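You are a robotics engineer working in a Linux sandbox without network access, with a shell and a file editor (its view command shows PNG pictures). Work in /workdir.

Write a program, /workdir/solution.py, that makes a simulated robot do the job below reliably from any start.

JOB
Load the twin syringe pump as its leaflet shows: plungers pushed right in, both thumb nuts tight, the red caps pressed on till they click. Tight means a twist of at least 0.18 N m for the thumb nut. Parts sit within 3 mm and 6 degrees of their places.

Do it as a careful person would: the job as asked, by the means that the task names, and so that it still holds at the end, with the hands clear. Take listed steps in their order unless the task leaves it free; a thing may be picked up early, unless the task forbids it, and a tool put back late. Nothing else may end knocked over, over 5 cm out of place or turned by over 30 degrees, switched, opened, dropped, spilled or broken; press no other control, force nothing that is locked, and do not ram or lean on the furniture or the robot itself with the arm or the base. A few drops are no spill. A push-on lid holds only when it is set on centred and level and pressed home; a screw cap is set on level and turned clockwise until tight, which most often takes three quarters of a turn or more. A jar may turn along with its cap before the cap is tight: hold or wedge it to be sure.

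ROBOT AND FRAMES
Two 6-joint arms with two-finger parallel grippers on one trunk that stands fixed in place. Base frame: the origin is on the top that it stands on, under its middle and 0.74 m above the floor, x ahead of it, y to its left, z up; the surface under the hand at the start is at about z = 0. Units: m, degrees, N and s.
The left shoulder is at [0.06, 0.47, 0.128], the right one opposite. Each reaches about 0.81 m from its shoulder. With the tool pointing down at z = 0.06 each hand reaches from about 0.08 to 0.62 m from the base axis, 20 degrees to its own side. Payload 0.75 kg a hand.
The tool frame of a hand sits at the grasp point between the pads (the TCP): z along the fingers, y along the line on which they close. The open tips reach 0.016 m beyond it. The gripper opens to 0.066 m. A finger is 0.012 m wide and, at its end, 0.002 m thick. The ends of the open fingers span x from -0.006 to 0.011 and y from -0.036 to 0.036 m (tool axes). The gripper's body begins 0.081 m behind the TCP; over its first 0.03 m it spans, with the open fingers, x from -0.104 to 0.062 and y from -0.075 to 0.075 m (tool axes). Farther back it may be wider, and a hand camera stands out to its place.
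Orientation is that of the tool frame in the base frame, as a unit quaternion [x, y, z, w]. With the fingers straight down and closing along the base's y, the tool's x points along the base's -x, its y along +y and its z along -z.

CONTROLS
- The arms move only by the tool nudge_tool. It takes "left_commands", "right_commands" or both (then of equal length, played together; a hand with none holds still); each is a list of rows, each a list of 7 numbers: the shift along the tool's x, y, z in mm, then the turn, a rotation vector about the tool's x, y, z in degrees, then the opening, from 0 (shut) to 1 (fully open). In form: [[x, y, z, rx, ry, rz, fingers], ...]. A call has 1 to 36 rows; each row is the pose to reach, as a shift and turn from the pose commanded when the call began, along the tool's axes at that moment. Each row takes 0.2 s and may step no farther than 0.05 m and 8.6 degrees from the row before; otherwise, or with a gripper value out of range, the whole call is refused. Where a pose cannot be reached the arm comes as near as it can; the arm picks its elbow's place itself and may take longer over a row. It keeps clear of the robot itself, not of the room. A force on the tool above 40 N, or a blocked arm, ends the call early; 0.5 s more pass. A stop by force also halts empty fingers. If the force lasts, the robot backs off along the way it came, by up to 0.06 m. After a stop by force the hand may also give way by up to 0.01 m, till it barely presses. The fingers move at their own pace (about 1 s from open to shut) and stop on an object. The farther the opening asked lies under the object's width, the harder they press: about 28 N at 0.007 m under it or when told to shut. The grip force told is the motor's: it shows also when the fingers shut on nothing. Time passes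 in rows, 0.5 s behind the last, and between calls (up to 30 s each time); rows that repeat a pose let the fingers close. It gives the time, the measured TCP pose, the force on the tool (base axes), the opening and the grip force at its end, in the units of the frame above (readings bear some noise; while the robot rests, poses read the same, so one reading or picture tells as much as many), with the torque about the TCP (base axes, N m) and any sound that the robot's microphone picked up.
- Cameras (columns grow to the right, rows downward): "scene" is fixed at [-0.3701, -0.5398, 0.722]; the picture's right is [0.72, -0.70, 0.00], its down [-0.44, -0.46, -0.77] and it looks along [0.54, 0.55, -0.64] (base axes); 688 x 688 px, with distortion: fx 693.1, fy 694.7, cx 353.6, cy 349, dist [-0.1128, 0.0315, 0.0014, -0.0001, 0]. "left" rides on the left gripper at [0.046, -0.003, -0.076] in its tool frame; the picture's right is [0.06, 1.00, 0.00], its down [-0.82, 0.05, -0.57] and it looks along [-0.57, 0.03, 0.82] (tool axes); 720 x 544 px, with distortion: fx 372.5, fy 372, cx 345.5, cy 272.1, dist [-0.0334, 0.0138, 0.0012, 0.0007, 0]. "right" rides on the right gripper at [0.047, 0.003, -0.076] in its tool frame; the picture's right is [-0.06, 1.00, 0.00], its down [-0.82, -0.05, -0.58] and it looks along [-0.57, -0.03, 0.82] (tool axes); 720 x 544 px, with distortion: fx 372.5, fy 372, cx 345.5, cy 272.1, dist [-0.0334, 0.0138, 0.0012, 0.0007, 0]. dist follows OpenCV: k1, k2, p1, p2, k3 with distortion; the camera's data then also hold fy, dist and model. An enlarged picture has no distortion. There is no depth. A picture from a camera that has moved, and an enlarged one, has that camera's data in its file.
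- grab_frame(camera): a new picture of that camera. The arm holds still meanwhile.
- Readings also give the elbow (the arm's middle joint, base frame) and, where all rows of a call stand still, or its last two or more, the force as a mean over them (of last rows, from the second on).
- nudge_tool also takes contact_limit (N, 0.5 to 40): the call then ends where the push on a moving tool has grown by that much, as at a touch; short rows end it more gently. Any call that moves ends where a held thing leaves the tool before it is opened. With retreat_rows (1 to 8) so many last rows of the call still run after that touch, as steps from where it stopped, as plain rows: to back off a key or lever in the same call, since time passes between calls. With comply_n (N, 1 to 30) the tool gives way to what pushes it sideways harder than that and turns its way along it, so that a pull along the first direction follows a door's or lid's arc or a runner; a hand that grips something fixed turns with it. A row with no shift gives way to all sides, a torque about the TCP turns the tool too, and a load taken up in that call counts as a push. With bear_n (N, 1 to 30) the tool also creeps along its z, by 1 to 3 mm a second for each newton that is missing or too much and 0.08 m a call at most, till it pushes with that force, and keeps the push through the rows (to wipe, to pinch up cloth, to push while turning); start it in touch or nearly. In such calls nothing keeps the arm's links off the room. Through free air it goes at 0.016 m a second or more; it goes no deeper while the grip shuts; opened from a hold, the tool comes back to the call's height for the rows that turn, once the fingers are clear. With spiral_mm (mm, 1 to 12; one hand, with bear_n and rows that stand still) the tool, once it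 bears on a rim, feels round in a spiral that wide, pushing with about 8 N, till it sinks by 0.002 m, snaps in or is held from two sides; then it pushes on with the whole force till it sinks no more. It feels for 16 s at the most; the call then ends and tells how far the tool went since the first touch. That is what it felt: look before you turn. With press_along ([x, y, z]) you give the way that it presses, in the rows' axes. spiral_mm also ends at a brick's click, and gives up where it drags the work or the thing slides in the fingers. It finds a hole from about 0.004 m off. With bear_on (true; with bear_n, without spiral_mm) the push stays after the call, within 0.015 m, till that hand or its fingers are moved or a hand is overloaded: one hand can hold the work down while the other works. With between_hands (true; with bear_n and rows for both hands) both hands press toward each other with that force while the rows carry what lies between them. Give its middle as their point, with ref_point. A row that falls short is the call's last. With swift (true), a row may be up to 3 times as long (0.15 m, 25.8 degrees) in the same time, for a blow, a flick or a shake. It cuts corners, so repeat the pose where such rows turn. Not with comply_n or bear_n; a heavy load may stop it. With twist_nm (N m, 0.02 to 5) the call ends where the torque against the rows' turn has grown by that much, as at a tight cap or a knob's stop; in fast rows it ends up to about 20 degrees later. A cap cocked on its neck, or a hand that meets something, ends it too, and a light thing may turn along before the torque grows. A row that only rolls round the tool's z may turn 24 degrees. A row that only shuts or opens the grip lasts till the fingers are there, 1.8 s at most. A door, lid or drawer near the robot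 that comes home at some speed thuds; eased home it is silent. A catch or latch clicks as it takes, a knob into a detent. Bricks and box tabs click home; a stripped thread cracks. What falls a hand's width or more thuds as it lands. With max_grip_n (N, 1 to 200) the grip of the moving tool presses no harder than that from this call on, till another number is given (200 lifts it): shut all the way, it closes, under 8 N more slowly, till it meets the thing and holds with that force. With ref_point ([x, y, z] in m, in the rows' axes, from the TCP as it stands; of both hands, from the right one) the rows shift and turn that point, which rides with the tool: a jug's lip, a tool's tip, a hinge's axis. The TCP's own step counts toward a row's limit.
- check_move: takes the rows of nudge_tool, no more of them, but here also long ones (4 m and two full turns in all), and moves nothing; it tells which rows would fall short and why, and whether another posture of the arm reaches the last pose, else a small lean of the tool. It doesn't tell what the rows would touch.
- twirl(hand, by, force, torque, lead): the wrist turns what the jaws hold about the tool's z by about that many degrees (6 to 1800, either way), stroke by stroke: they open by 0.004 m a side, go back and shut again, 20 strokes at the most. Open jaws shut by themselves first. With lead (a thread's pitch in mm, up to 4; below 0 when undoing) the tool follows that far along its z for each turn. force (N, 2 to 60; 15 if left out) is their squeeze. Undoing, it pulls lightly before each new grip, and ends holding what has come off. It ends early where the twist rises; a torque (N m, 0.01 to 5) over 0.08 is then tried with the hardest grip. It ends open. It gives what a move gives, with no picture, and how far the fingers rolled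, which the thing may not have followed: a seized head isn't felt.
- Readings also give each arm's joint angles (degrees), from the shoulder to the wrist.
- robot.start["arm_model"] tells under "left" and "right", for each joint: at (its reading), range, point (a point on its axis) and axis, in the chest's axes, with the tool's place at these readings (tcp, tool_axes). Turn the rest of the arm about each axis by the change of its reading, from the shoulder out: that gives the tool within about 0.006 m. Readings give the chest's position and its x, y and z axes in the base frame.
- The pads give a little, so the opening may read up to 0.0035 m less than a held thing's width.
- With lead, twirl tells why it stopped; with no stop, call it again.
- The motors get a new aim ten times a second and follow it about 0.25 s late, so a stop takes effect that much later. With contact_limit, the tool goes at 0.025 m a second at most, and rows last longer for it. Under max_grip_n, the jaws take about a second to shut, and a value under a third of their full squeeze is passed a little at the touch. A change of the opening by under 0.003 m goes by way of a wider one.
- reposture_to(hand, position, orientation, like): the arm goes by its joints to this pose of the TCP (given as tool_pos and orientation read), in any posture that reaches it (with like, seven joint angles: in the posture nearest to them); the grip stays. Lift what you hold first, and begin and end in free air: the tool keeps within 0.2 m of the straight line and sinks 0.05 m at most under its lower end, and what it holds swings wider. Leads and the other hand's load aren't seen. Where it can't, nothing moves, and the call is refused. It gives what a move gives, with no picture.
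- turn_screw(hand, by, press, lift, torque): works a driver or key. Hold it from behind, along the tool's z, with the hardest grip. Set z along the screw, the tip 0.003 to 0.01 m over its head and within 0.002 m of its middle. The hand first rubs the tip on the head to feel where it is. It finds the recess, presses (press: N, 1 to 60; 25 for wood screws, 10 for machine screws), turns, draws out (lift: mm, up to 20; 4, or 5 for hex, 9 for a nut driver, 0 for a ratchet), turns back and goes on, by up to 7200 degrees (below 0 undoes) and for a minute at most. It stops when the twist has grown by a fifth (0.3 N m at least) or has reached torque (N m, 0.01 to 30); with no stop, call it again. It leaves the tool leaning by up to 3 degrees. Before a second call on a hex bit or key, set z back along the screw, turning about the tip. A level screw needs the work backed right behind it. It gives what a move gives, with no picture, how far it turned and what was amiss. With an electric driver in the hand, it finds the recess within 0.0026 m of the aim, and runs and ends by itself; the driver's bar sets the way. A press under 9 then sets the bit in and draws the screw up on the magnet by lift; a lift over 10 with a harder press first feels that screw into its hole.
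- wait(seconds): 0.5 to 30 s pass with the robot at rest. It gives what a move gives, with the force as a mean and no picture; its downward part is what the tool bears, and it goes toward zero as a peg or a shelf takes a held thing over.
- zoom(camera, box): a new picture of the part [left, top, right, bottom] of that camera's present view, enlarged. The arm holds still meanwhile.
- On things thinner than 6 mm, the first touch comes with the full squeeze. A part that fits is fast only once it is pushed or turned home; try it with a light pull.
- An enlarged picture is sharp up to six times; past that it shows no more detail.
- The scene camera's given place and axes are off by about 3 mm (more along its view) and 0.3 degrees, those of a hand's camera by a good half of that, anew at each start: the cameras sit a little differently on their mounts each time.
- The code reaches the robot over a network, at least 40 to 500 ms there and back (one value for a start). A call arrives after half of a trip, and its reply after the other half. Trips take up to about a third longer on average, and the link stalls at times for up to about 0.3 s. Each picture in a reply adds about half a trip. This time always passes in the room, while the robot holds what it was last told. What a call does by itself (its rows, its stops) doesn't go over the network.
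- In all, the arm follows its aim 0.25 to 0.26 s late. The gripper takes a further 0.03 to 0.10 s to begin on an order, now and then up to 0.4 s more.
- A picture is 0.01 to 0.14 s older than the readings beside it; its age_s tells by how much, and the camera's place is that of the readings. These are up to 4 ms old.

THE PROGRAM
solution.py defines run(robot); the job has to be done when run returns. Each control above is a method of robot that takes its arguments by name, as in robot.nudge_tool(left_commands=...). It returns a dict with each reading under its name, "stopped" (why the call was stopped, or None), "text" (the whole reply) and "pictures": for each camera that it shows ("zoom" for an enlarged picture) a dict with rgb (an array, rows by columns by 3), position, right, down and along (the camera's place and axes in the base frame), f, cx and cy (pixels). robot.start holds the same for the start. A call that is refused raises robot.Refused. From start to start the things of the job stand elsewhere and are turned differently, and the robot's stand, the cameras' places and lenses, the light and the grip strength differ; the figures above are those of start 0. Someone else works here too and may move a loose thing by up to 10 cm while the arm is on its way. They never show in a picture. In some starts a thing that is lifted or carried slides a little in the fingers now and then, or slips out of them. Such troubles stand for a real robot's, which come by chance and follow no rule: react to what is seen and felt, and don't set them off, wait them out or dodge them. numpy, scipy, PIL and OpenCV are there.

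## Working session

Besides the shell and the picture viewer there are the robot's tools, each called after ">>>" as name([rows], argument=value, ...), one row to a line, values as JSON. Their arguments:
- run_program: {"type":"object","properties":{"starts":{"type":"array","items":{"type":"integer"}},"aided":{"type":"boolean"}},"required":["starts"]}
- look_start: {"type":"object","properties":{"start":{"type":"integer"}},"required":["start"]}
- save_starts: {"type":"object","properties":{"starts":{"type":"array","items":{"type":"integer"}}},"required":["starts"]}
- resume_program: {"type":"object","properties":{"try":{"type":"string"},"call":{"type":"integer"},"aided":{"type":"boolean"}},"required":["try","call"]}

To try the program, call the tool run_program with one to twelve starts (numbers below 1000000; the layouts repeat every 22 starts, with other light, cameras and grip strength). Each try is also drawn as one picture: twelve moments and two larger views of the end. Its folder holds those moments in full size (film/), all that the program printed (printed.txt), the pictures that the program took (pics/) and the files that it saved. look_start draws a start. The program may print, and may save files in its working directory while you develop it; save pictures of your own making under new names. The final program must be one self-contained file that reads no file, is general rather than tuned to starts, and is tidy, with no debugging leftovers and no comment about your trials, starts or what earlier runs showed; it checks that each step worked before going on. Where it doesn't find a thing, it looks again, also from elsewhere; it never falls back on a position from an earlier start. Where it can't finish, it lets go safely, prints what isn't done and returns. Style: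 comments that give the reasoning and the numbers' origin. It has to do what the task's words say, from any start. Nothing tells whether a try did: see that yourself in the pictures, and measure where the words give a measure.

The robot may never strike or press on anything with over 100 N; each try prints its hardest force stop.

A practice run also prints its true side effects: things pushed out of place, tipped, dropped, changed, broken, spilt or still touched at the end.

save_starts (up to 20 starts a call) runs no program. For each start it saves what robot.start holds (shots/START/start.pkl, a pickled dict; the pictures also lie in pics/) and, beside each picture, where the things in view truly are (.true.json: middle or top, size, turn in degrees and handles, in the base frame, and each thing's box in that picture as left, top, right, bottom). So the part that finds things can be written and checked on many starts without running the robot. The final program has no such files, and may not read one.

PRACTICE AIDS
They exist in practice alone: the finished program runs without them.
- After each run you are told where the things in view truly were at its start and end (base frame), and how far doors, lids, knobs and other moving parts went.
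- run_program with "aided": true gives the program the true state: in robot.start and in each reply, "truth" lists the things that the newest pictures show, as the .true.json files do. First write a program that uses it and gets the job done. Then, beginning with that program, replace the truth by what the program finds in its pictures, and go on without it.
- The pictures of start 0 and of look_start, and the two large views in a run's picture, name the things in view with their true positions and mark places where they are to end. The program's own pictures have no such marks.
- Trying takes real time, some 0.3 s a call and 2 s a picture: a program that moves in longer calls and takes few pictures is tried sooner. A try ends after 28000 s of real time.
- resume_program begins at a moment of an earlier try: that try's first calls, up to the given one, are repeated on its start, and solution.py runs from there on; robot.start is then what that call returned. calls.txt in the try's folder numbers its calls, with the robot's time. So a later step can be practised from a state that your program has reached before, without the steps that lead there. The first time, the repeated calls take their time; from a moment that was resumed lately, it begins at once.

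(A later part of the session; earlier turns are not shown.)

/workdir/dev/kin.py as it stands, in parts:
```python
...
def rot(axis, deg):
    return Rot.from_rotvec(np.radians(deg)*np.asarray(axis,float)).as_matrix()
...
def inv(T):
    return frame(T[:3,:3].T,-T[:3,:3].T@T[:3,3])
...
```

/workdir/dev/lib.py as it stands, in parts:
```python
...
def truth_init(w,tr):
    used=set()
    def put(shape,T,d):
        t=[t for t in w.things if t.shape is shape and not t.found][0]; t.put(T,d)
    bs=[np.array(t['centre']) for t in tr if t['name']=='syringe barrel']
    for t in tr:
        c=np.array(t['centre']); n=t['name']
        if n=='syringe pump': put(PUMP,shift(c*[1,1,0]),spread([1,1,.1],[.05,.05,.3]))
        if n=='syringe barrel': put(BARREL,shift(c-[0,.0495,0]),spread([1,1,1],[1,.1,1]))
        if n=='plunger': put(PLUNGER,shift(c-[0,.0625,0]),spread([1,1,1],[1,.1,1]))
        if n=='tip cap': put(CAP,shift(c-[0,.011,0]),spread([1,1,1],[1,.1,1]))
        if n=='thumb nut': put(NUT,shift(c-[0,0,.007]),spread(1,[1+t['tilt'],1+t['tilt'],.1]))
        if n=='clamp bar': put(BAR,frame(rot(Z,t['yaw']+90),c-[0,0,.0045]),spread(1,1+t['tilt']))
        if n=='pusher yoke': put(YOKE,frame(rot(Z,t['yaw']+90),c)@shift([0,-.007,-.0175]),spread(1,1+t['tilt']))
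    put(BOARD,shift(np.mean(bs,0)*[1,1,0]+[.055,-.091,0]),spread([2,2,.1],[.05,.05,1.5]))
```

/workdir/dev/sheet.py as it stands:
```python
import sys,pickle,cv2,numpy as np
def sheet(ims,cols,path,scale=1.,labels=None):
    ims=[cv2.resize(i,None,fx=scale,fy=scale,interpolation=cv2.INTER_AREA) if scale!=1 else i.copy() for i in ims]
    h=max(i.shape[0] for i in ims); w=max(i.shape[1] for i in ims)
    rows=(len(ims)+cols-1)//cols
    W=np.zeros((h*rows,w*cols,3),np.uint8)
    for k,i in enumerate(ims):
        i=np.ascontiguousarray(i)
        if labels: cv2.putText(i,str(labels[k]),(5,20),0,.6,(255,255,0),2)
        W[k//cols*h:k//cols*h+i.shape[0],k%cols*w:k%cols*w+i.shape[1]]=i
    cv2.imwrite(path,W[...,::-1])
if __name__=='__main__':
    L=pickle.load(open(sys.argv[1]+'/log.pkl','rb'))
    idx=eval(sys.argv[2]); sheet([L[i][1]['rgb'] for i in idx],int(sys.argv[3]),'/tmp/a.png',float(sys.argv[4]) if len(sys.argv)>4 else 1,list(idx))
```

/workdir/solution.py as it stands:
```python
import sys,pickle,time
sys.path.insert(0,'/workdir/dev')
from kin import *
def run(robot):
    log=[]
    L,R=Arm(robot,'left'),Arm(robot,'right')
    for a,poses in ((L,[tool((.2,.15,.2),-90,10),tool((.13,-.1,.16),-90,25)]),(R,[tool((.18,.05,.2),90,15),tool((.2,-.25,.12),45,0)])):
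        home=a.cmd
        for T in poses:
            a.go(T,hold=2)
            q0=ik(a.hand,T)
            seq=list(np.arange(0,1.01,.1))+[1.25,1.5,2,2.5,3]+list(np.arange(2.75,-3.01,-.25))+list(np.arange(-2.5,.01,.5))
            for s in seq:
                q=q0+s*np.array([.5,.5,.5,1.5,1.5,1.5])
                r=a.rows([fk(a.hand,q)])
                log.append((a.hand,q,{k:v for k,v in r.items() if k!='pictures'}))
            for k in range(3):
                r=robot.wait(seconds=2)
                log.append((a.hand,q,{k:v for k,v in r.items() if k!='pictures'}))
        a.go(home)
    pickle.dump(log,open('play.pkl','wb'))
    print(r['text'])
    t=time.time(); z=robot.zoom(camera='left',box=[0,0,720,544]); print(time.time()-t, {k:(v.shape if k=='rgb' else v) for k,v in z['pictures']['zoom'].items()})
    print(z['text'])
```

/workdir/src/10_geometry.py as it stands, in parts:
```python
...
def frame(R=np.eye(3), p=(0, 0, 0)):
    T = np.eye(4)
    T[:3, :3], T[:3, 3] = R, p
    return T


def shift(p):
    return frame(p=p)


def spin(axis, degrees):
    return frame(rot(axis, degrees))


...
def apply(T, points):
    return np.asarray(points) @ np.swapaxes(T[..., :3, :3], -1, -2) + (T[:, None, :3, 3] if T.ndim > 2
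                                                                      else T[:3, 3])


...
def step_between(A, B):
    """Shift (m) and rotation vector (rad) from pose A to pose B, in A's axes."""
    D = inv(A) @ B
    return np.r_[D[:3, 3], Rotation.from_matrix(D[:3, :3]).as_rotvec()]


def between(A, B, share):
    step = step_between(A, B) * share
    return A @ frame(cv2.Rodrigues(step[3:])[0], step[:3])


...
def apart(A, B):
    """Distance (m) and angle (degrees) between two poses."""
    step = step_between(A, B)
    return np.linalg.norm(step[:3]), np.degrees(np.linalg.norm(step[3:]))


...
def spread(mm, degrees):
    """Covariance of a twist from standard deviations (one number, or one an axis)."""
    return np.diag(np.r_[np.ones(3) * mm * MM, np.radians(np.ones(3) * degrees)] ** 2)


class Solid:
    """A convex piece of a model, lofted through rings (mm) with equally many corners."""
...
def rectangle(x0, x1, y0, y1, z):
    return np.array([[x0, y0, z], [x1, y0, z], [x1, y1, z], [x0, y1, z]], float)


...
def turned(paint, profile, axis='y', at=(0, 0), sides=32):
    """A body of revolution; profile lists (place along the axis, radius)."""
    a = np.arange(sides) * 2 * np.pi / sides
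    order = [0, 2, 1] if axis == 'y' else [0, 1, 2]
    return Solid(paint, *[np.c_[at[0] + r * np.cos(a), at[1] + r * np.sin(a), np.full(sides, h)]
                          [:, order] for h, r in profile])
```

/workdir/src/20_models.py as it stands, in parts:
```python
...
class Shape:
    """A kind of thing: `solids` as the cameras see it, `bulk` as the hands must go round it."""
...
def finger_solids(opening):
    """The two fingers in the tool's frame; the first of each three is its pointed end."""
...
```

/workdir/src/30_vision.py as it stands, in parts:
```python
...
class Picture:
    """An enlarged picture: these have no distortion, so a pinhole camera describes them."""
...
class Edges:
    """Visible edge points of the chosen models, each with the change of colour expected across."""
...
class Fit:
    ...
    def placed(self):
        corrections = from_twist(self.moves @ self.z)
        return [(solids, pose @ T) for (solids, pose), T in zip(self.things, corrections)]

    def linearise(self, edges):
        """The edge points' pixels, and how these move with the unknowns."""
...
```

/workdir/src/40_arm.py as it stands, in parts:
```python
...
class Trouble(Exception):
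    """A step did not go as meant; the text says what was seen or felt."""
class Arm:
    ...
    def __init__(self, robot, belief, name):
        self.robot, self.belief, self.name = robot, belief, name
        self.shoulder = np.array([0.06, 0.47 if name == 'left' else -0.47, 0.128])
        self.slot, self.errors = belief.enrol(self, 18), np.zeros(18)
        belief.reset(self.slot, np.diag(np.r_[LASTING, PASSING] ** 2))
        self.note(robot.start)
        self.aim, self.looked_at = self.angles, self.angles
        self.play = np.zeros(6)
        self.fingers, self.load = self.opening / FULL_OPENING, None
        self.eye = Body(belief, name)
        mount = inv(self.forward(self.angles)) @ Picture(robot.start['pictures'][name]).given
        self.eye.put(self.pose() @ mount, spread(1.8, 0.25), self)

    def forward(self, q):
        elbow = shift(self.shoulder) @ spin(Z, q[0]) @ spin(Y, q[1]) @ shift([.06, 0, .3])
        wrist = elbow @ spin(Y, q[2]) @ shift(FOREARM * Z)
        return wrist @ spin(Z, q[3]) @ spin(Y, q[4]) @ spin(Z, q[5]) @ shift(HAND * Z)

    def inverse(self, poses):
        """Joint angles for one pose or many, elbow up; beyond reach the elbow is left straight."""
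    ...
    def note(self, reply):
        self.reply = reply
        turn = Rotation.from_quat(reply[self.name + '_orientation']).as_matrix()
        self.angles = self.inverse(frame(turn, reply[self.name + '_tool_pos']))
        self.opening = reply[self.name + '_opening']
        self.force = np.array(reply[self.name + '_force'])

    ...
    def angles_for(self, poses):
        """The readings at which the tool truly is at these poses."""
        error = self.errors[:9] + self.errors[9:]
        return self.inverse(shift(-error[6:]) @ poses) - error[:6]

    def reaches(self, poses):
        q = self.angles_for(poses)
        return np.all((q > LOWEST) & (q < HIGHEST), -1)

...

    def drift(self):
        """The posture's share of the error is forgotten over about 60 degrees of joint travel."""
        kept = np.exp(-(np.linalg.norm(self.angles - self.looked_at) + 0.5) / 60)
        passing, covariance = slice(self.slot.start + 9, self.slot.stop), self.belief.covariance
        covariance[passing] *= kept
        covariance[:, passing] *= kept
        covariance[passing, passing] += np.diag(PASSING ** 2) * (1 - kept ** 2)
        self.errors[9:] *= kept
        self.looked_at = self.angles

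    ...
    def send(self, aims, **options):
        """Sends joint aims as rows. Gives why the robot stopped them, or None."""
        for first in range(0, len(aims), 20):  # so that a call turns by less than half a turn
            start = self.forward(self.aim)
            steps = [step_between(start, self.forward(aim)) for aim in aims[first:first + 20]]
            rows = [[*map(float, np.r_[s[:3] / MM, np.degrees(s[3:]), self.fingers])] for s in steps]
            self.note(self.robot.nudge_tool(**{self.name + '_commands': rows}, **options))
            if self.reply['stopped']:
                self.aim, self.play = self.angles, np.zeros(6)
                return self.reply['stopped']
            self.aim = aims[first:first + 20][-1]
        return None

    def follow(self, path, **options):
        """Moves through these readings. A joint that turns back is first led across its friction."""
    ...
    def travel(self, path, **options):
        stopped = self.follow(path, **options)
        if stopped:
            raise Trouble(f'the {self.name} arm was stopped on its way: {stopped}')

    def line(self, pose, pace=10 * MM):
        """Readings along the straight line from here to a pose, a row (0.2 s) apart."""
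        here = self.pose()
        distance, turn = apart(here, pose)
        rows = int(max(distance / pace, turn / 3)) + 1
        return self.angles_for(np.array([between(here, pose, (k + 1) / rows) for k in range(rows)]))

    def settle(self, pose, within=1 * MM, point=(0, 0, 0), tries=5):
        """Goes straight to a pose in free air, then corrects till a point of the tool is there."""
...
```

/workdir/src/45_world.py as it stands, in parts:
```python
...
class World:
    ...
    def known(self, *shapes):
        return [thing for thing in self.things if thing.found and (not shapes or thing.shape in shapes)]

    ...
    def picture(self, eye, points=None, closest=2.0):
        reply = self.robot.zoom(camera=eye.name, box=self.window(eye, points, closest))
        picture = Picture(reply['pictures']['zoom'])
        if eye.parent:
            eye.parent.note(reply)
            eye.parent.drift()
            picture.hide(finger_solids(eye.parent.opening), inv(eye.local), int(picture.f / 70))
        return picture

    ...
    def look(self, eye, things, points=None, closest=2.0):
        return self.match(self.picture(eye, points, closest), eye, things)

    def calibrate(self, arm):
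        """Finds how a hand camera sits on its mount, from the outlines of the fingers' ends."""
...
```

```bash
cd /workdir; cat > src/50_plan.py <<'EOF'
# ----------------------------------------------------------------------------------------------
# Planning: which hand takes a part how, and by which way it gets there without touching anything.
# ----------------------------------------------------------------------------------------------

def probes(solids, spacing):
    """Points along the edges of these solids."""
    points = []
    for solid in solids:
        for a, b in solid.corners[solid.edges]:
            points.append(np.linspace(a, b, int(np.linalg.norm(b - a) / spacing) + 2))
    return np.unique(np.concatenate(points).round(4), axis=0)


# The gripper's body as the robot's description spans it, its camera, and the wrist behind them.
GRIPPER = [box('black', -104, 62, -75, 75, -111, -81), box('black', 25, 68, -22, 22, -100, -63),
           turned('black', [(-200, 40), (-111, 40)], 'z', sides=6)]
GRIPPER_PROBES = probes(GRIPPER, 0.035)
# The robot's own fixtures: the camera mast, leaning back from the origin, and an arm's foot.
MAST = [turned('black', [(0, 52), (30, 52)], 'z', sides=8),
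        Solid('black', rectangle(-25, 25, -25, 25, 30), rectangle(-125, -75, -25, 25, 400))]
FOOT = [turned('black', [(0, 105), (20, 105)], 'z', sides=8), turned('black', [(20, 60), (160, 60)], 'z', sides=8)]


class Room:
    """What a hand has to keep clear of, as things stand now."""

    def __init__(self, world, arm, without=()):
        self.placed = [(MAST, np.eye(4))] + [(FOOT, shift(a.shoulder * [1, 1, 0])) for a in world.arms]
        self.placed += [(GRIPPER + finger_solids(a.opening), a.pose()) for a in world.arms if a is not arm]
        self.placed += [(t.shape.bulk, t.pose()) for t in world.known() if t not in without and t.parent is not arm]
        self.corners = np.concatenate([apply(pose, s.corners) for solids, pose in self.placed for s in solids])

    def distance(self, points, beyond=0.03):
        """How far each point is from the table or a thing; far ones just get `beyond`."""
        flat = points.reshape(-1, 3)
        distance = np.minimum(flat[:, 2], beyond)
        for solids, pose in self.placed:
            local = apply(inv(pose), flat)
            corners = np.concatenate([solid.corners for solid in solids])
            near = np.flatnonzero(np.all((local > corners.min(0) - beyond) & (local < corners.max(0) + beyond), 1))
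            for solid in solids if len(near) else ():
                distance[near] = np.minimum(distance[near], solid.distance(local[near]))
        return distance.reshape(points.shape[:-1])

    def clearance(self, tools, opening, load=None):
        """The room to spare at each tool pose. The body needs 6 mm more than the fingertips."""
        fingers = finger_solids(opening)
        points = np.r_[probes(fingers[0::3], 0.008), probes(fingers[1::3] + fingers[2::3], 0.025), GRIPPER_PROBES]
        margin = 6 * MM * np.clip(-points[:, 2] / 0.08, 0, 1)
        if load is not None:
            carried = apply(load.local, probes(load.shape.bulk, 0.012))
            points, margin = np.r_[points, carried], np.r_[margin, np.zeros(len(carried))]
        spare = (self.distance(apply(tools, points)) - margin).min(1)
        near = np.linalg.norm(self.corners - tools[:, None, :3, 3], axis=2).min(0) < 0.17
        if near.any():
            corners = apply(np.linalg.inv(tools), self.corners[near])
            for solid in fingers + GRIPPER:
                spare = np.minimum(spare, solid.distance(corners).min(1) - 4 * MM * (solid in GRIPPER))
        return spare


def strain(arm, tools):
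    """What speaks against each tool pose: a lean, a stretched or folded arm, a twisted wrist."""
    cost = np.full(tools.shape[:-2], np.inf)
    down = (tools[..., 2, 2] < -0.55) & (np.abs(tools[..., 2, 1]) < 0.55)
    if down.any():
        T = tools[down]
        q = arm.angles_for(T)
        terms = [np.degrees(np.arccos(np.minimum(-T[:, 2, 2], 1))) / 30, np.degrees(np.arcsin(T[:, 2, 1])) / 8,
                 np.maximum(65 - q[:, 2], 0) / 18, np.maximum(q[:, 2] - 150, 0) / 12,
                 np.maximum(45 - q[:, 4], 0) / 20, q[:, 5] / 130]
        cost[down] = np.where(np.all((q > LOWEST + 4) & (q < HIGHEST - 4), 1), np.square(terms).sum(0), np.inf)
    return cost


def stances(arm, room, shape, pose, grips, opening, approach):
    """For each grip, the least cost of holding a part at this pose, and the twin that gives it."""
    tools = pose @ shape.twins[:, None] @ grips
    cost = strain(arm, tools)
    cost[cost > cost.min(0) + 5] = np.inf
    for offset in approach:
        open_ = np.isfinite(cost)
        if open_.any():
            moved = shift(offset) @ tools[open_]
            spare = room.clearance(moved, opening)
            fine = (spare > 0.3 * MM) & arm.reaches(moved)
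            cost[open_] += np.where(fine, np.maximum(1 - spare / (4 * MM), 0) ** 2, np.inf)
    return cost.min(0), cost.argmin(0)


def raised(arm, angles, height):
    """A posture this much higher, drawn in toward the shoulder where the arm is too short."""
    pose = shift(height * Z) @ arm.pose(angles)
    wrist = pose[:3, 3] - HAND * pose[:3, 2] - arm.shoulder
    out = np.hypot(*wrist[:2])
    pose[:2, 3] -= wrist[:2] / out * max(out - np.sqrt(max(0.57 ** 2 - wrist[2] ** 2, 0.01)), 0)
    return arm.angles_for(pose) if height else angles


def sweep(arm, stops):
    """Readings a row apart through these postures: at most 28 mm and 6.5 degrees, eased at the ends."""
    fine = np.concatenate([np.linspace(a, b, 24)[1:] for a, b in zip(stops, stops[1:])])
    fine = np.r_[stops[:1], fine]
    poses = [arm.forward(q) for q in fine]
    run = np.cumsum([0] + [max(d / 0.028, a / 6.5) + 1e-6 for d, a in map(apart, poses, poses[1:])])
    rows = int(run[-1]) + 4
    speed = np.minimum(np.minimum(np.arange(1, rows + 1), np.arange(rows, 0, -1)) / 3, 1)
    marks = np.cumsum(speed) / speed.sum() * run[-1]
    return np.transpose([np.interp(marks, run, joint) for joint in fine.T])


def route(world, arm, pose):
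    """A free way to a tool pose: straight in the joints, or over what lies between."""
    room, goal = Room(world, arm), arm.angles_for(pose)
    ends = room.clearance(np.array([arm.pose(), pose]), arm.opening, arm.load)
    best = None
    for first, second in sorted(itertools.product((0, .04, .09, .15, .22), repeat=2), key=sum):
        path = sweep(arm, [arm.angles, raised(arm, arm.angles, first), raised(arm, goal, second), goal])
        tools = np.array([arm.pose(q) for q in path])
        # Under way the arm trails and sags by a centimetre or two; near the ends less will do.
        gone = np.linalg.norm(tools[:, None, :3, 3] - [arm.pose()[:3, 3], pose[:3, 3]], axis=2)
        wanted = np.minimum((ends - 3 * MM + 0.25 * gone).min(1), 0.02)
        lacking = (wanted - room.clearance(tools, arm.opening, arm.load)).max()
        if best is None or lacking < best[0]:
            best = lacking, path
        if lacking < 0:
            break
    if best[0] > 0.012:
        raise Trouble(f'there is no free way for the {arm.name} arm')
    return best[1]
EOF
cat > dev/tail.py <<'EOF'

# ======================================================================= DEV TAIL
import sys, os, time, pickle
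sys.path.insert(0, '/workdir/dev')
np.set_printoptions(precision=1, suppress=True, linewidth=170)
DEV = dict(calls=0, pic=0, t0=time.time(), fit=None, quiet=False)
def say(*a): print('[%d]' % DEV['calls'], *a, flush=True)
class Spy:
    def __init__(s, robot): s._r = robot; s.start = robot.start; s.Refused = robot.Refused
    def __getattr__(s, n):
        f = getattr(s._r, n)
        def g(**k):
            r = f(**k); DEV['calls'] += 1; DEV['last'] = r
            with open('replies.txt', 'a') as o: o.write('--- %d %s %s\n%s\n' % (DEV['calls'], n, {a: b for a, b in k.items() if 'commands' not in a}, r['text']))
            if r.get('stopped'): say('STOPPED', n, r['stopped'])
            for l in r['text'].split('\n'):
                if 'sound' in l or 'heard' in l: say('SOUND', l)
            return r
        return g
def draw(fit, gap=3):
    pic = fit.picture; im = pic.rgb.copy(); im[pic.hidden > 0] = im[pic.hidden > 0] // 4 * 3 + np.uint8([20, 0, 20])
    try:
        e = Edges(pic, fit.placed(), list(range(len(fit.things))), gap); u, _ = fit.linearise(e)
        for p, s in zip(u, e.signed): cv2.circle(im, tuple(np.round(p).astype(int)), 0, (255, 0, 255) if s else (0, 255, 255), 1)
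    except Exception as x: pass
    return im
U6 = np.r_[1e3, 1e3, 1e3, 57.3, 57.3, 57.3]
_fit, _match, _picture = World.fit, World.match, World.picture
def fit_(s, *a, **k):
    r = _fit(s, *a, **k); DEV['fit'] = r[0]; DEV['fits'].append((r[0], [t.name for t in a[2]])); return r
def picture_(s, eye, *a, **k):
    p = _picture(s, eye, *a, **k); os.makedirs('v', exist_ok=True)
    DEV['shot'] = DEV['last']['pictures']['zoom']
    return p
def match_(s, picture, eye, things, *a, **k):
    DEV['fits'] = []; t = time.time(); b = {x: inv(eye.pose()) @ x.pose() for x in s.known()}; e0 = eye.pose()
    seen = _match(s, picture, eye, things, *a, **k)
    txt = ' | '.join(' '.join('%s %.2f/%d' % (n[:5], f.support[i], f.count[i]) for i, n in enumerate(names)) for f, names in DEV['fits'])
    say('look', eye.name, txt, 'cam', step_between(e0, eye.pose()) * U6, '%.1fs' % (time.time() - t))
    if DEV['fits']: cv2.imwrite('v/%04d.jpg' % DEV['calls'], draw(DEV['fit'])[..., ::-1], [cv2.IMWRITE_JPEG_QUALITY, 92])
    with open('v/%04d.pkl' % DEV['calls'], 'wb') as o:
        sh = {k: v for k, v in DEV['shot'].items() if k != 'rgb'}
        pickle.dump(dict(shot=sh, jpg=cv2.imencode('.jpg', picture.rgb[..., ::-1], [cv2.IMWRITE_JPEG_QUALITY, 97, cv2.IMWRITE_JPEG_SAMPLING_FACTOR, cv2.IMWRITE_JPEG_SAMPLING_FACTOR_444])[1], eye=eye.name, cam=eye.pose(), mount=eye.local,
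            opening=eye.parent.opening if eye.parent else None, angles=eye.parent.angles if eye.parent else None,
            things=[(x.name, inv(eye.pose()) @ x.pose(), b.get(x), x in seen, x.parent.name if x.parent else None) for x in s.known()]), o)
    return seen
DEV['fits'] = []
World.fit, World.match, World.picture = fit_, match_, picture_
SHAPES = {k: v for k, v in globals().items() if isinstance(v, Shape)}
CLASSES = {k: v for k, v in globals().items() if isinstance(v, type) and v.__module__ == Shape.__module__}
def save(job, tag):
    class P(pickle.Pickler):
        def persistent_id(s, o):
            if isinstance(o, Spy): return 'robot'
            if isinstance(o, Shape): return [k for k, v in SHAPES.items() if v is o][0]
            if isinstance(o, type) and CLASSES.get(o.__name__) is o: return 'class ' + o.__name__
    os.makedirs('ck', exist_ok=True)
    w = job.world
    for a in w.arms: a.reply = {k: v for k, v in a.reply.items() if k != 'pictures'}
    with open('ck/%d.pkl' % DEV['calls'], 'wb') as o: P(o).dump((job, {k: v for k, v in w.robot.start.items()} if not os.path.exists('ck/start') else None))
    if not os.path.exists('ck/start'): open('ck/start', 'w').write(str(DEV['calls']))
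    say('CHECKPOINT', tag)
def load(path, robot):
    class U(pickle.Unpickler):
        def persistent_load(s, k): return robot if k == 'robot' else CLASSES[k[6:]] if k.startswith('class ') else SHAPES[k]
    d = os.path.dirname(path)
    robot.start = U(open(d + '/' + open(d + '/start').read() + '.pkl', 'rb')).load()[1]
    DEV['calls'] = int(os.path.basename(path)[:-4])
    return U(open(path, 'rb')).load()[0]
def truth_init(w, tr):
    def put(shape, T, d): [t for t in w.things if t.shape is shape and not t.found][0].put(T, d)
    bs = [np.array(t['centre']) for t in tr if t['name'] == 'syringe barrel']
    for t in tr:
        c = np.array(t['centre']); n = t['name']
        if n == 'syringe pump': put(PUMP, shift(c * [1, 1, 0]), spread([1, 1, .1], [.05, .05, .3]))
        if n == 'syringe barrel': put(BARREL, shift(c - [0, .0495, 0]), spread([1, 1, 1], [1, .1, 1]))
        if n == 'plunger': put(PLUNGER, shift(c - [0, .0625, 0]), spread([1, 1, 1], [1, .1, 1]))
        if n == 'tip cap': put(CAP, shift(c - [0, .011, 0]), spread([1, 1, 1], [1, .1, 1]))
        if n == 'thumb nut': put(NUT, shift(c - [0, 0, .007]), spread(1, [1 + t['tilt'], 1 + t['tilt'], .1]))
        if n == 'clamp bar': put(BAR, frame(rot(Z, t['yaw'] + 90), c - [0, 0, .0045]), spread(1, 1 + t['tilt']))
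        if n == 'pusher yoke': put(YOKE, frame(rot(Z, t['yaw'] + 90), c) @ shift([0, -.007, -.0175]), spread(1, 1 + t['tilt']))
    put(BOARD, shift(np.mean(bs, 0) * [1, 1, 0] + [.055, -.091, 0]), spread([2, 2, .1], [.05, .05, 1.5]))
EOF
cat > build.sh <<'EOF'
#!/bin/bash
# ./build.sh            -> final solution.py ;  ./build.sh x.py -> dev build with tail + experiment
cd /workdir
python - "$@" <<'PY'
import sys,glob
parts=[open(f).read().strip('\n') for f in sorted(glob.glob('src/[0-9]*.py'))]
if len(sys.argv)>1: parts+=[open('dev/tail.py').read()]+[open(f).read() for f in sys.argv[1:]]
s='\n\n\n'.join(parts)+'\n'; compile(s,'solution.py','exec'); open('solution.py','w').write(s)
PY
EOF
chmod +x build.sh
cat > src/60_task.py <<'EOF'
# ----------------------------------------------------------------------------------------------
# Handling: taking a part up, bringing it to a pose, letting it go.
# ----------------------------------------------------------------------------------------------

def tool_pose(point, facing, lean=0):
    """Fingers down, the camera looking toward the heading `facing`, the fingers leaning that way."""
    return shift(point) @ spin(Z, facing) @ spin(Y, 180 - lean)


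def gape(shape):
    """The opening with which the fingers go round a part: 8 to 9 mm clear on either side."""
    return min(shape.width + 0.017, FULL_OPENING)


class Hands:
    def __init__(self, robot):
        self.robot, self.world = robot, World(robot)

    def go(self, arm, pose):
        arm.travel(route(self.world, arm, pose))

    def park(self, arm):
        pose = tool_pose([0.33, arm.shoulder[1], 0.3], 0)
        if apart(arm.pose(), pose)[0] > 0.04:
            self.go(arm, pose)

    def take_turn(self, arm):
        for other in self.world.arms:
            if other is not arm:
                self.park(other)

    def see(self, arm, thing, *landmarks):
        """Looks at a thing with a hand's camera; true if it and the landmarks are where expected."""
        points = None if landmarks else apply(thing.pose(), thing.shape.corners)
        seen = self.world.look(arm.eye, [thing, *landmarks], points, closest=1.3)
        return all(one in seen for one in (thing, *landmarks))

    def pick(self, arm, thing, twin, grip):
        def tool(height):
            return shift(height * Z) @ thing.pose() @ twin @ grip
        self.take_turn(arm)
        arm.grip(gape(thing.shape))
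        self.go(arm, tool(0.055))
        for height, within in ((0.055, 6), (0.022, 1.5), (0, 1)):
            arm.settle(tool(height), within * MM)
            if not self.see(arm, thing):
                raise Trouble(f'the {thing.name} is not where it was')
        arm.settle(tool(0), 0.8 * MM)
        arm.grip(0)
        thing.put(thing.pose() @ twin, spread(1.5, 2), arm)
        arm.load = thing
        arm.travel(arm.line(shift(0.05 * Z) @ arm.pose(), 8 * MM))
        if not self.see(arm, thing):
            raise Trouble(f'the {thing.name} is not in the hand')

    def align(self, arm, goal, point, within=0.6 * MM, tries=6):
        """Brings a point of the held part to where it is at the pose `goal()`, by looks and moves."""
        thing = arm.load
        for _ in range(tries):
            arm.settle(goal() @ inv(thing.local), within, apply(thing.local, point))
            if not self.see(arm, thing, self.world.pump):
                raise Trouble(f'the {thing.name} and the pump do not show as expected')
            miss = apply(thing.pose(), point) - apply(goal(), point)
            say('align', miss / MM, step_between(goal(), thing.pose())[3:] * 57.3)
            if np.linalg.norm(miss) < 1.3 * within and apart(goal(), thing.pose())[1] < 1.2:
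                return

    def release(self, arm, parent=None):
        thing, arm.load = arm.load, None
        thing.put(thing.pose(), spread(1.5, 2), parent)
        arm.grip(thing.shape.width + 0.012)
        arm.travel(arm.line(shift(0.045 * Z) @ arm.pose(), 8 * MM))
EOF
cat > dev/x1.py <<'EOF'
def plan_direct(job, thing, goal, approach, arms=None):
    w=job.world; best=None
    for arm in arms or w.arms:
        room=Room(w,arm,[thing]); sh=thing.shape
        c0,t0=stances(arm,room,sh,thing.pose(),sh.grips,gape(sh),[0*Z,.025*Z,.055*Z])
        c1,t1=stances(arm,room,sh,goal,sh.grips,sh.width+.012,approach)
        g=(c0+c1).argmin(); say('plan',arm.name,thing.name,c0.min().round(2),c1.min().round(2),(c0+c1)[g].round(2),'grip',g//len(LEANS),list(LEANS)[g%len(LEANS)])
        if np.isfinite(c0[g]+c1[g]) and (best is None or c0[g]+c1[g]<best[0]): best=(c0[g]+c1[g],arm,sh.twins[t0[g]],sh.grips[g],sh.twins[t1[g]])
    return best and best[1:]
def status(arm,goal):
    say('  at',step_between(goal,arm.load.pose())*U6,'F',arm.force,'open %.1f'%(arm.opening*1e3))
def run(robot):
    truth=robot.start['truth']; robot=Spy(robot); job=Hands(robot); w=job.world
    truth_init(w,truth)
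    for a in w.arms:
        job.park(a); f=w.calibrate(a); say('calib',f.support,f.z)
    w.look(w.scene,[],np.concatenate([apply(t.pose(),t.shape.corners) for t in w.known()]),6)
    for k,(thing,x) in enumerate(zip(w.known(BARREL),(-34,34))):
        save(job,'barrel')
        seat=shift(np.array([x,-5.3,75])*MM)
        arm,twin,grip,twin1=plan_direct(job,thing,w.pump.pose()@seat,[0*Z,.04*Z],[w.arms[k]])
        job.pick(arm,thing,twin,grip); say('held',step_between(inv(grip),thing.local)*U6,arm.opening,arm.reply[arm.name+'_finger_force'])
        goal=lambda h=0: shift(h*MM*Z)@w.pump.pose()@seat@twin1
        job.go(arm,goal(45)@inv(thing.local))
        job.align(arm,lambda:goal(35),[0,0,0],3*MM)
        job.align(arm,lambda:goal(13),[0,0,0])
        for h in (10,7,4,2,0,-1,-2,-3):
            arm.follow(arm.line(goal(h)@inv(thing.local))); status(arm,goal())
        job.see(arm,thing,w.pump); status(arm,goal())
        job.release(arm,w.pump); job.see(arm,thing,w.pump); say('seated',step_between(shift([0,0,0]),thing.local@inv(twin1))*U6)
    save(job,'end')
EOF
./build.sh dev/x1.py
```

```text
(no output)
```

>>> run_program(starts=[0], aided=true)

```text
start 0: the program crashed; ended at 0 s after 1 calls; force stops 0; side effects: none; picture: runs/006_start0/film.png
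truly, at the start (base frame, m): syringe pump middle [0.18, 0.12, 0.056], turned -90.0 degrees; syringe barrel middle [0.08, -0.114, 0.029], turned -95.0 degrees; plunger middle [0.185, -0.116, 0.029], turned -94.0 degrees; syringe barrel middle [0.13, -0.113, 0.029], turned -93.0 degrees; plunger middle [0.235, -0.116, 0.029], turned -78.0 degrees; clamp bar middle [-0.011, -0.247, 0.005], turned -135.0 degrees; pusher yoke middle [0.332, -0.216, 0.017], turned 94.0 degrees; tip cap middle [0.08, -0.225, 0.029], turned 0.0 degrees; thumb nut middle [0.161, -0.234, 0.017], turned -99.0 degrees; tip cap middle [0.125, -0.225, 0.029], turned 0.0 degrees; thumb nut middle [0.256, -0.271, 0.017], turned 79.0 degrees; green collection tube middle [0.399, -0.552, 0.043], turned -90.0 degrees; red collection tube middle [0.355, -0.552, 0.043], turned -90.0 degrees; vacuum gauge middle [0.449, -0.552, 0.03], turned -90.0 degrees; blue collection tube middle [0.311, -0.552, 0.043], turned -90.0 degrees; extraction cartridge middle [0.399, -0.6, 0.043], turned -90.0 degrees
truly, at the end (base frame, m): syringe pump middle [0.18, 0.12, 0.056], turned -90.0 degrees; syringe barrel middle [0.08, -0.114, 0.029], turned -95.0 degrees; plunger middle [0.185, -0.116, 0.029], turned -94.0 degrees; syringe barrel middle [0.13, -0.113, 0.029], turned -93.0 degrees; plunger middle [0.235, -0.116, 0.029], turned -78.0 degrees; clamp bar middle [-0.011, -0.247, 0.005], turned -135.0 degrees; pusher yoke middle [0.332, -0.216, 0.017], turned 94.0 degrees; tip cap middle [0.08, -0.225, 0.029], turned 0.0 degrees; thumb nut middle [0.161, -0.234, 0.017], turned -99.0 degrees; tip cap middle [0.125, -0.225, 0.029], turned 0.0 degrees; thumb nut middle [0.256, -0.271, 0.017], turned 79.0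 degrees; green collection tube middle [0.399, -0.552, 0.043], turned -90.0 degrees; red collection tube middle [0.355, -0.552, 0.043], turned -90.0 degrees; vacuum gauge middle [0.449, -0.552, 0.03], turned -90.0 degrees; blue collection tube middle [0.311, -0.552, 0.043], turned -90.0 degrees; extraction cartridge middle [0.399, -0.6, 0.043], turned -90.0 degrees
Traceback (most recent call last):
  File "solution.py", line 1222, in run
    job.park(a); f=w.calibrate(a); say('calib',f.support,f.z)
    ~~~~~~~~^^^
  File "solution.py", line 1072, in park
    self.go(arm, pose)
    ~~~~~~~^^^^^^^^^^^
  File "solution.py", line 1067, in go
    arm.travel(route(self.world, arm, pose))
    ~~~~~~~~~~^^^^^^^^^^^^^^^^^^^^^^^^^^^^^^
  File "solution.py", line 792, in travel
    stopped = self.follow(path, **options)
  File "solution.py", line 785, in follow
    stopped = self.send(aims + aims[-1:] * (len(aims) > 2), **options)
  File "solution.py", line 770, in send
    self.note(self.robot.nudge_tool(**{self.name + '_commands': rows}, **options))
              ~~~~~~~~~~~~~~~~~~~~~^^^^^^^^^^^^^^^^^^^^^^^^^^^^^^^^^^^^^^^^^^^^^^
  File "solution.py", line 1134, in g
    r = f(**k); DEV['calls'] += 1; DEV['last'] = r
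Refused: 1.0015151515151515 is not a number from 0 to 1
```

>>> run_program(starts=[0], aided=true)

```text
start 0: the program crashed; ended at 2 s after 2 calls; force stops 0; side effects: none; picture: runs/007_start0/film.png
truly, at the start (base frame, m): syringe pump middle [0.18, 0.12, 0.056], turned -90.0 degrees; syringe barrel middle [0.08, -0.114, 0.029], turned -95.0 degrees; plunger middle [0.185, -0.116, 0.029], turned -94.0 degrees; syringe barrel middle [0.13, -0.113, 0.029], turned -93.0 degrees; plunger middle [0.235, -0.116, 0.029], turned -78.0 degrees; clamp bar middle [-0.011, -0.247, 0.005], turned -135.0 degrees; pusher yoke middle [0.332, -0.216, 0.017], turned 94.0 degrees; tip cap middle [0.08, -0.225, 0.029], turned 0.0 degrees; thumb nut middle [0.161, -0.234, 0.017], turned -99.0 degrees; tip cap middle [0.125, -0.225, 0.029], turned 0.0 degrees; thumb nut middle [0.256, -0.271, 0.017], turned 79.0 degrees; green collection tube middle [0.399, -0.552, 0.043], turned -90.0 degrees; red collection tube middle [0.355, -0.552, 0.043], turned -90.0 degrees; vacuum gauge middle [0.449, -0.552, 0.03], turned -90.0 degrees; blue collection tube middle [0.311, -0.552, 0.043], turned -90.0 degrees; extraction cartridge middle [0.399, -0.6, 0.043], turned -90.0 degrees
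truly, at the end (base frame, m): syringe pump middle [0.18, 0.12, 0.056], turned -90.0 degrees; syringe barrel middle [0.08, -0.114, 0.029], turned -95.0 degrees; plunger middle [0.185, -0.116, 0.029], turned -94.0 degrees; syringe barrel middle [0.13, -0.113, 0.029], turned -93.0 degrees; plunger middle [0.235, -0.116, 0.029], turned -78.0 degrees; clamp bar middle [-0.011, -0.247, 0.005], turned -135.0 degrees; pusher yoke middle [0.332, -0.216, 0.017], turned 94.0 degrees; tip cap middle [0.08, -0.225, 0.029], turned 0.0 degrees; thumb nut middle [0.161, -0.234, 0.017], turned -99.0 degrees; tip cap middle [0.125, -0.225, 0.029], turned 0.0 degrees; thumb nut middle [0.256, -0.271, 0.017], turned 79.0 degrees; green collection tube middle [0.399, -0.552, 0.043], turned -90.0 degrees; red collection tube middle [0.355, -0.552, 0.043], turned -90.0 degrees; vacuum gauge middle [0.449, -0.552, 0.03], turned -90.0 degrees; blue collection tube middle [0.311, -0.552, 0.043], turned -90.0 degrees; extraction cartridge middle [0.399, -0.6, 0.043], turned -90.0 degrees
Traceback (most recent call last):
  File "solution.py", line 1223, in run
    job.park(a); f=w.calibrate(a); say('calib',f.support,f.z)
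                   ~~~~~~~~~~~^^^
  File "solution.py", line 901, in calibrate
    arm.note(reply)
    ~~~~~~~~^^^^^^^
  File "solution.py", line 716, in note
    turn = Rotation.from_quat(reply[self.name + '_orientation']).as_matrix()
                              ~~~~~^^^^^^^^^^^^^^^^^^^^^^^^^^^^
KeyError: 'left_orientation'
```

```bash
cd /workdir; cat $(ls -d runs/* | tail -1)/log.txt
```

```text
cat: runs/007_start0/log.txt: No such file or directory
```

```bash
cd /workdir; python - <<'EOF'
s=open('src/40_arm.py').read()
s=s.replace('''        mount = inv(self.forward(self.angles)) @ Picture(robot.start['pictures'][name]).given
        self.eye.put(self.pose() @ mount, spread(1.8, 0.25), self)''','''        self.mount = inv(self.forward(self.angles)) @ Picture(robot.start['pictures'][name]).given
        self.eye.put(self.pose() @ self.mount, spread(1.8, 0.25), self)''')
s=s.replace('''    def drift(self):
        """The posture's share of the error is forgotten over about 60 degrees of joint travel."""
''','''    def note_picture(self, picture):
        """Takes the readings from a picture's camera pose, and loosens the filter for the way since
        the last: the posture's share of the error is forgotten over about 60 degrees of travel."""
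        self.angles = self.inverse(picture.given @ inv(self.mount))
''')
open('src/40_arm.py','w').write(s)
s=open('src/45_world.py').read()
s=s.replace('''            eye.parent.note(reply)
            eye.parent.drift()
''','''            eye.parent.note_picture(picture)
''').replace("        arm.note(reply)\n","")
open('src/45_world.py','w').write(s)
EOF
./build.sh dev/x1.py; cat > dev/last.sh <<'EOF'
#!/bin/bash
ls -d /workdir/runs/* | tail -${1:-1}
EOF
chmod +x dev/last.sh
```

```text
(no output)
```

>>> run_program(starts=[0], aided=true)

```text
start 0: the program crashed; ended at 92 s after 84 calls; force stops 0; side effects: none; picture: runs/008_start0/film.png
truly, at the start (base frame, m): syringe pump middle [0.18, 0.12, 0.056], turned -90.0 degrees; syringe barrel middle [0.08, -0.114, 0.029], turned -95.0 degrees; plunger middle [0.185, -0.116, 0.029], turned -94.0 degrees; syringe barrel middle [0.13, -0.113, 0.029], turned -93.0 degrees; plunger middle [0.235, -0.116, 0.029], turned -78.0 degrees; clamp bar middle [-0.011, -0.247, 0.005], turned -135.0 degrees; pusher yoke middle [0.332, -0.216, 0.017], turned 94.0 degrees; tip cap middle [0.08, -0.225, 0.029], turned 0.0 degrees; thumb nut middle [0.161, -0.234, 0.017], turned -99.0 degrees; tip cap middle [0.125, -0.225, 0.029], turned 0.0 degrees; thumb nut middle [0.256, -0.271, 0.017], turned 79.0 degrees; green collection tube middle [0.399, -0.552, 0.043], turned -90.0 degrees; red collection tube middle [0.355, -0.552, 0.043], turned -90.0 degrees; vacuum gauge middle [0.449, -0.552, 0.03], turned -90.0 degrees; blue collection tube middle [0.311, -0.552, 0.043], turned -90.0 degrees; extraction cartridge middle [0.399, -0.6, 0.043], turned -90.0 degrees
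truly, at the end (base frame, m): syringe pump middle [0.18, 0.12, 0.056], turned -90.0 degrees; syringe barrel middle [0.146, 0.164, 0.082], turned -180.0 degrees; plunger middle [0.185, -0.116, 0.029], turned -93.0 degrees; syringe barrel middle [0.13, -0.113, 0.029], turned -93.0 degrees; plunger middle [0.235, -0.116, 0.029], turned -72.0 degrees; clamp bar middle [-0.011, -0.247, 0.005], turned -135.0 degrees; pusher yoke middle [0.332, -0.216, 0.017], turned 94.0 degrees; tip cap middle [0.08, -0.225, 0.029], turned 0.0 degrees; thumb nut middle [0.161, -0.234, 0.017], turned -99.0 degrees; tip cap middle [0.125, -0.225, 0.029], turned 0.0 degrees; thumb nut middle [0.256, -0.271, 0.017], turned 79.0 degrees; blue collection tube middle [0.311, -0.552, 0.043], turned -90.0 degrees; red collection tube middle [0.355, -0.552, 0.043], turned -90.0 degrees; yellow collection tube middle [0.267, -0.552, 0.043], turned -90.0 degrees; extraction cartridge middle [0.313, -0.599, 0.043], turned -90.0 degrees; extraction cartridge middle [0.355, -0.598, 0.043], turned -90.0 degrees
Traceback (most recent call last):
  File "solution.py", line 1228, in run
    arm,twin,grip,twin1=plan_direct(job,thing,w.pump.pose()@seat,[0*Z,.04*Z],[w.arms[k]])
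    ^^^^^^^^^^^^^^^^^^^
TypeError: cannot unpack non-iterable NoneType object
```

```bash
cd /workdir; cat $(dev/last.sh)/log.txt
```

```text
[2] calib [0.8] [ 0.6 -0.4  0.8 -0.1 -0.2 -0.2]
[4] calib [0.9] [-0.1 -0.4 -2.  -0.8  0.2 -0.2]
[5] look scene pump 0.84/265 board 0.64/290 cam [-1.3 -2.7 -9.3 -0.   0.2 -0.5] 0.8s
[5] CHECKPOINT barrel
[5] plan left barrel 0.4 0.01 0.54 grip 1 10
[10] look left board 0.88/294 barre 0.85/136 cam [ 1.3 -0.7 -6.3  0.3 -0.2 -5.9] 0.6s
[16] look left board 0.88/265 barre 0.86/173 cam [-0.1  0.3 -0.1  0.1 -0.  -0. ] 0.1s
[21] look left board 0.86/251 barre 0.84/204 cam [ 0.  -0.3 -0.1  0.1 -0.1 -0.1] 0.1s
[29] look left board 0.85/221 barre 0.84/184 cam [ 0.  -0.2 -0.2 -0.2  0.1 -0.1] 0.1s
[29] held [ 0.2  1.8 -0.1 -0.3 -0.4  0.1] 0.0184 28.0
[35] look left pump 0.78/254 board 0.57/99 barre 0.78/161 cam [ 4.  -8.9 -0.2 -0.7 -0.7 -0.2] 1.4s
[35] align [ 4.4  4.6 -6.6] [-0.5  0.9 -0.2]
[37] look left pump 0.82/248 board 0.54/96 barre 0.79/167 cam [ 0.2 -0.2  0.  -0.1  0.1 -0. ] 0.5s
[37] align [ 0.3  0.4 -1.8] [0.3 0.7 0.3]
[43] look left pump 0.85/295 board 0.49/90 barre 0.80/168 | pump 0.90/295 barre 0.79/168 cam [-0.5  0.3  1.2  0.5  0.1  0.1] 1.2s
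[43] align [-0.8 -2.7  0.9] [ 0.5  0.3 -0.2]
[49] look left pump 0.89/283 board 0.47/87 barre 0.80/170 | pump 0.91/290 barre 0.80/170 cam [-0.  -0.1  0.2 -0.   0.  -0. ] 1.3s
[49] align [-0.1 -1.  -0.6] [ 0.4  0.2 -0.2]
[55] look left pump 0.90/276 board 0.48/90 barre 0.79/170 | pump 0.92/282 barre 0.79/169 cam [ 0.   0.4  0.2 -0.1  0.   0. ] 0.8s
[55] align [-0.5 -1.8  0.4] [ 0.1  0.2 -0.2]
[61] look left pump 0.91/285 board 0.51/93 barre 0.80/167 cam [-0.2 -1.  -0.1 -0.4 -0.  -0.1] 0.9s
[61] align [-1.1 -0.8  0.7] [-0.1  0.2 -0.5]
[66] look left pump 0.90/289 board 0.54/89 barre 0.80/168 cam [-0.  -0.1  0.  -0.1  0.  -0.1] 0.8s
[66] align [-0.9 -0.5 -0.1] [ 0.2  0.4 -0. ]
[72] look left pump 0.91/287 board 0.58/90 barre 0.79/169 cam [ 0.1  0.3  0.1 -0.   0.  -0. ] 0.7s
[72] align [-0.5 -1.5 -1.1] [ 0.4  0.  -0.2]
[73]   at [-0.2 -0.  12.  -0.4 -0.  -0.1] F [ 1.  -9.  -0.6] open 18.4
[74]   at [ 0.5 -0.5 10.  -0.6 -0.1  0.3] F [-1.  -0.9  3.5] open 18.4
[75]   at [ 1.   0.1  3.1 -0.   0.1  0.3] F [-0.5 -2.   3.8] open 18.4
[76]   at [ 0.6 -0.2  1.1 -0.  -0.1 -0. ] F [ 1.  -1.1  3.3] open 18.4
[77]   at [ 0.4 -0.2  0.7 -0.1 -0.  -0. ] F [-1.1 -0.5 10.9] open 18.4
[78]   at [ 0.6 -0.2  0.9 -0.3 -0.1  0.1] F [-0.3  2.4 14.2] open 18.4
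[79]   at [ 0.6 -0.2  0.8 -0.3 -0.2  0.1] F [-0.1  7.8 17.8] open 18.4
[80]   at [ 0.6 -0.3  0.8 -0.3 -0.2  0.1] F [-2.2  9.2 21.9] open 18.4
[81] look left pump 0.89/284 board 0.61/83 barre 0.80/164 cam [-0.3 -0.4  0.4 -0.  -0.1 -0. ] 0.3s
[81]   at [-0.  -0.9  0.1 -0.2 -0.   0. ] F [-2.2  9.2 21.9] open 18.4
[84] look left pump 0.86/342 board 0.73/154 barre 0.83/137 cam [ 0.5 -0.3 -0.5 -0.2  0.1 -0.1] 0.3s
[84] seated [-34.1  -5.7  75.2   0.5   0.1   0. ]
[84] CHECKPOINT barrel
[84] plan right barrel 0.01 inf inf grip 0 -50
```

```bash
cd /workdir; cat > dev/v.py <<'EOF'
import sys,glob,cv2,pickle,numpy as np
sys.path.insert(0,'/workdir/dev')
from sheet import sheet
# v.py RUN 1,2,3 [cols] [scale] [raw]
d=sys.argv[1]; d=d if '/' in d else sorted(glob.glob('/workdir/runs/'+d+'*'))[-1]
ids=[int(x) for x in sys.argv[2].split(',')]
raw=len(sys.argv)>5
ims=[(cv2.imdecode(pickle.load(open(f'{d}/v/{i:04d}.pkl','rb'))['jpg'],1) if raw else cv2.imread(f'{d}/v/{i:04d}.jpg'))[...,::-1] for i in ids]
sheet(ims,int(sys.argv[3]) if len(sys.argv)>3 else 2,'/tmp/a.png',float(sys.argv[4]) if len(sys.argv)>4 else 1,ids)
EOF
python dev/v.py 008 5,21,35,81 2
```

```text
(no output)
```

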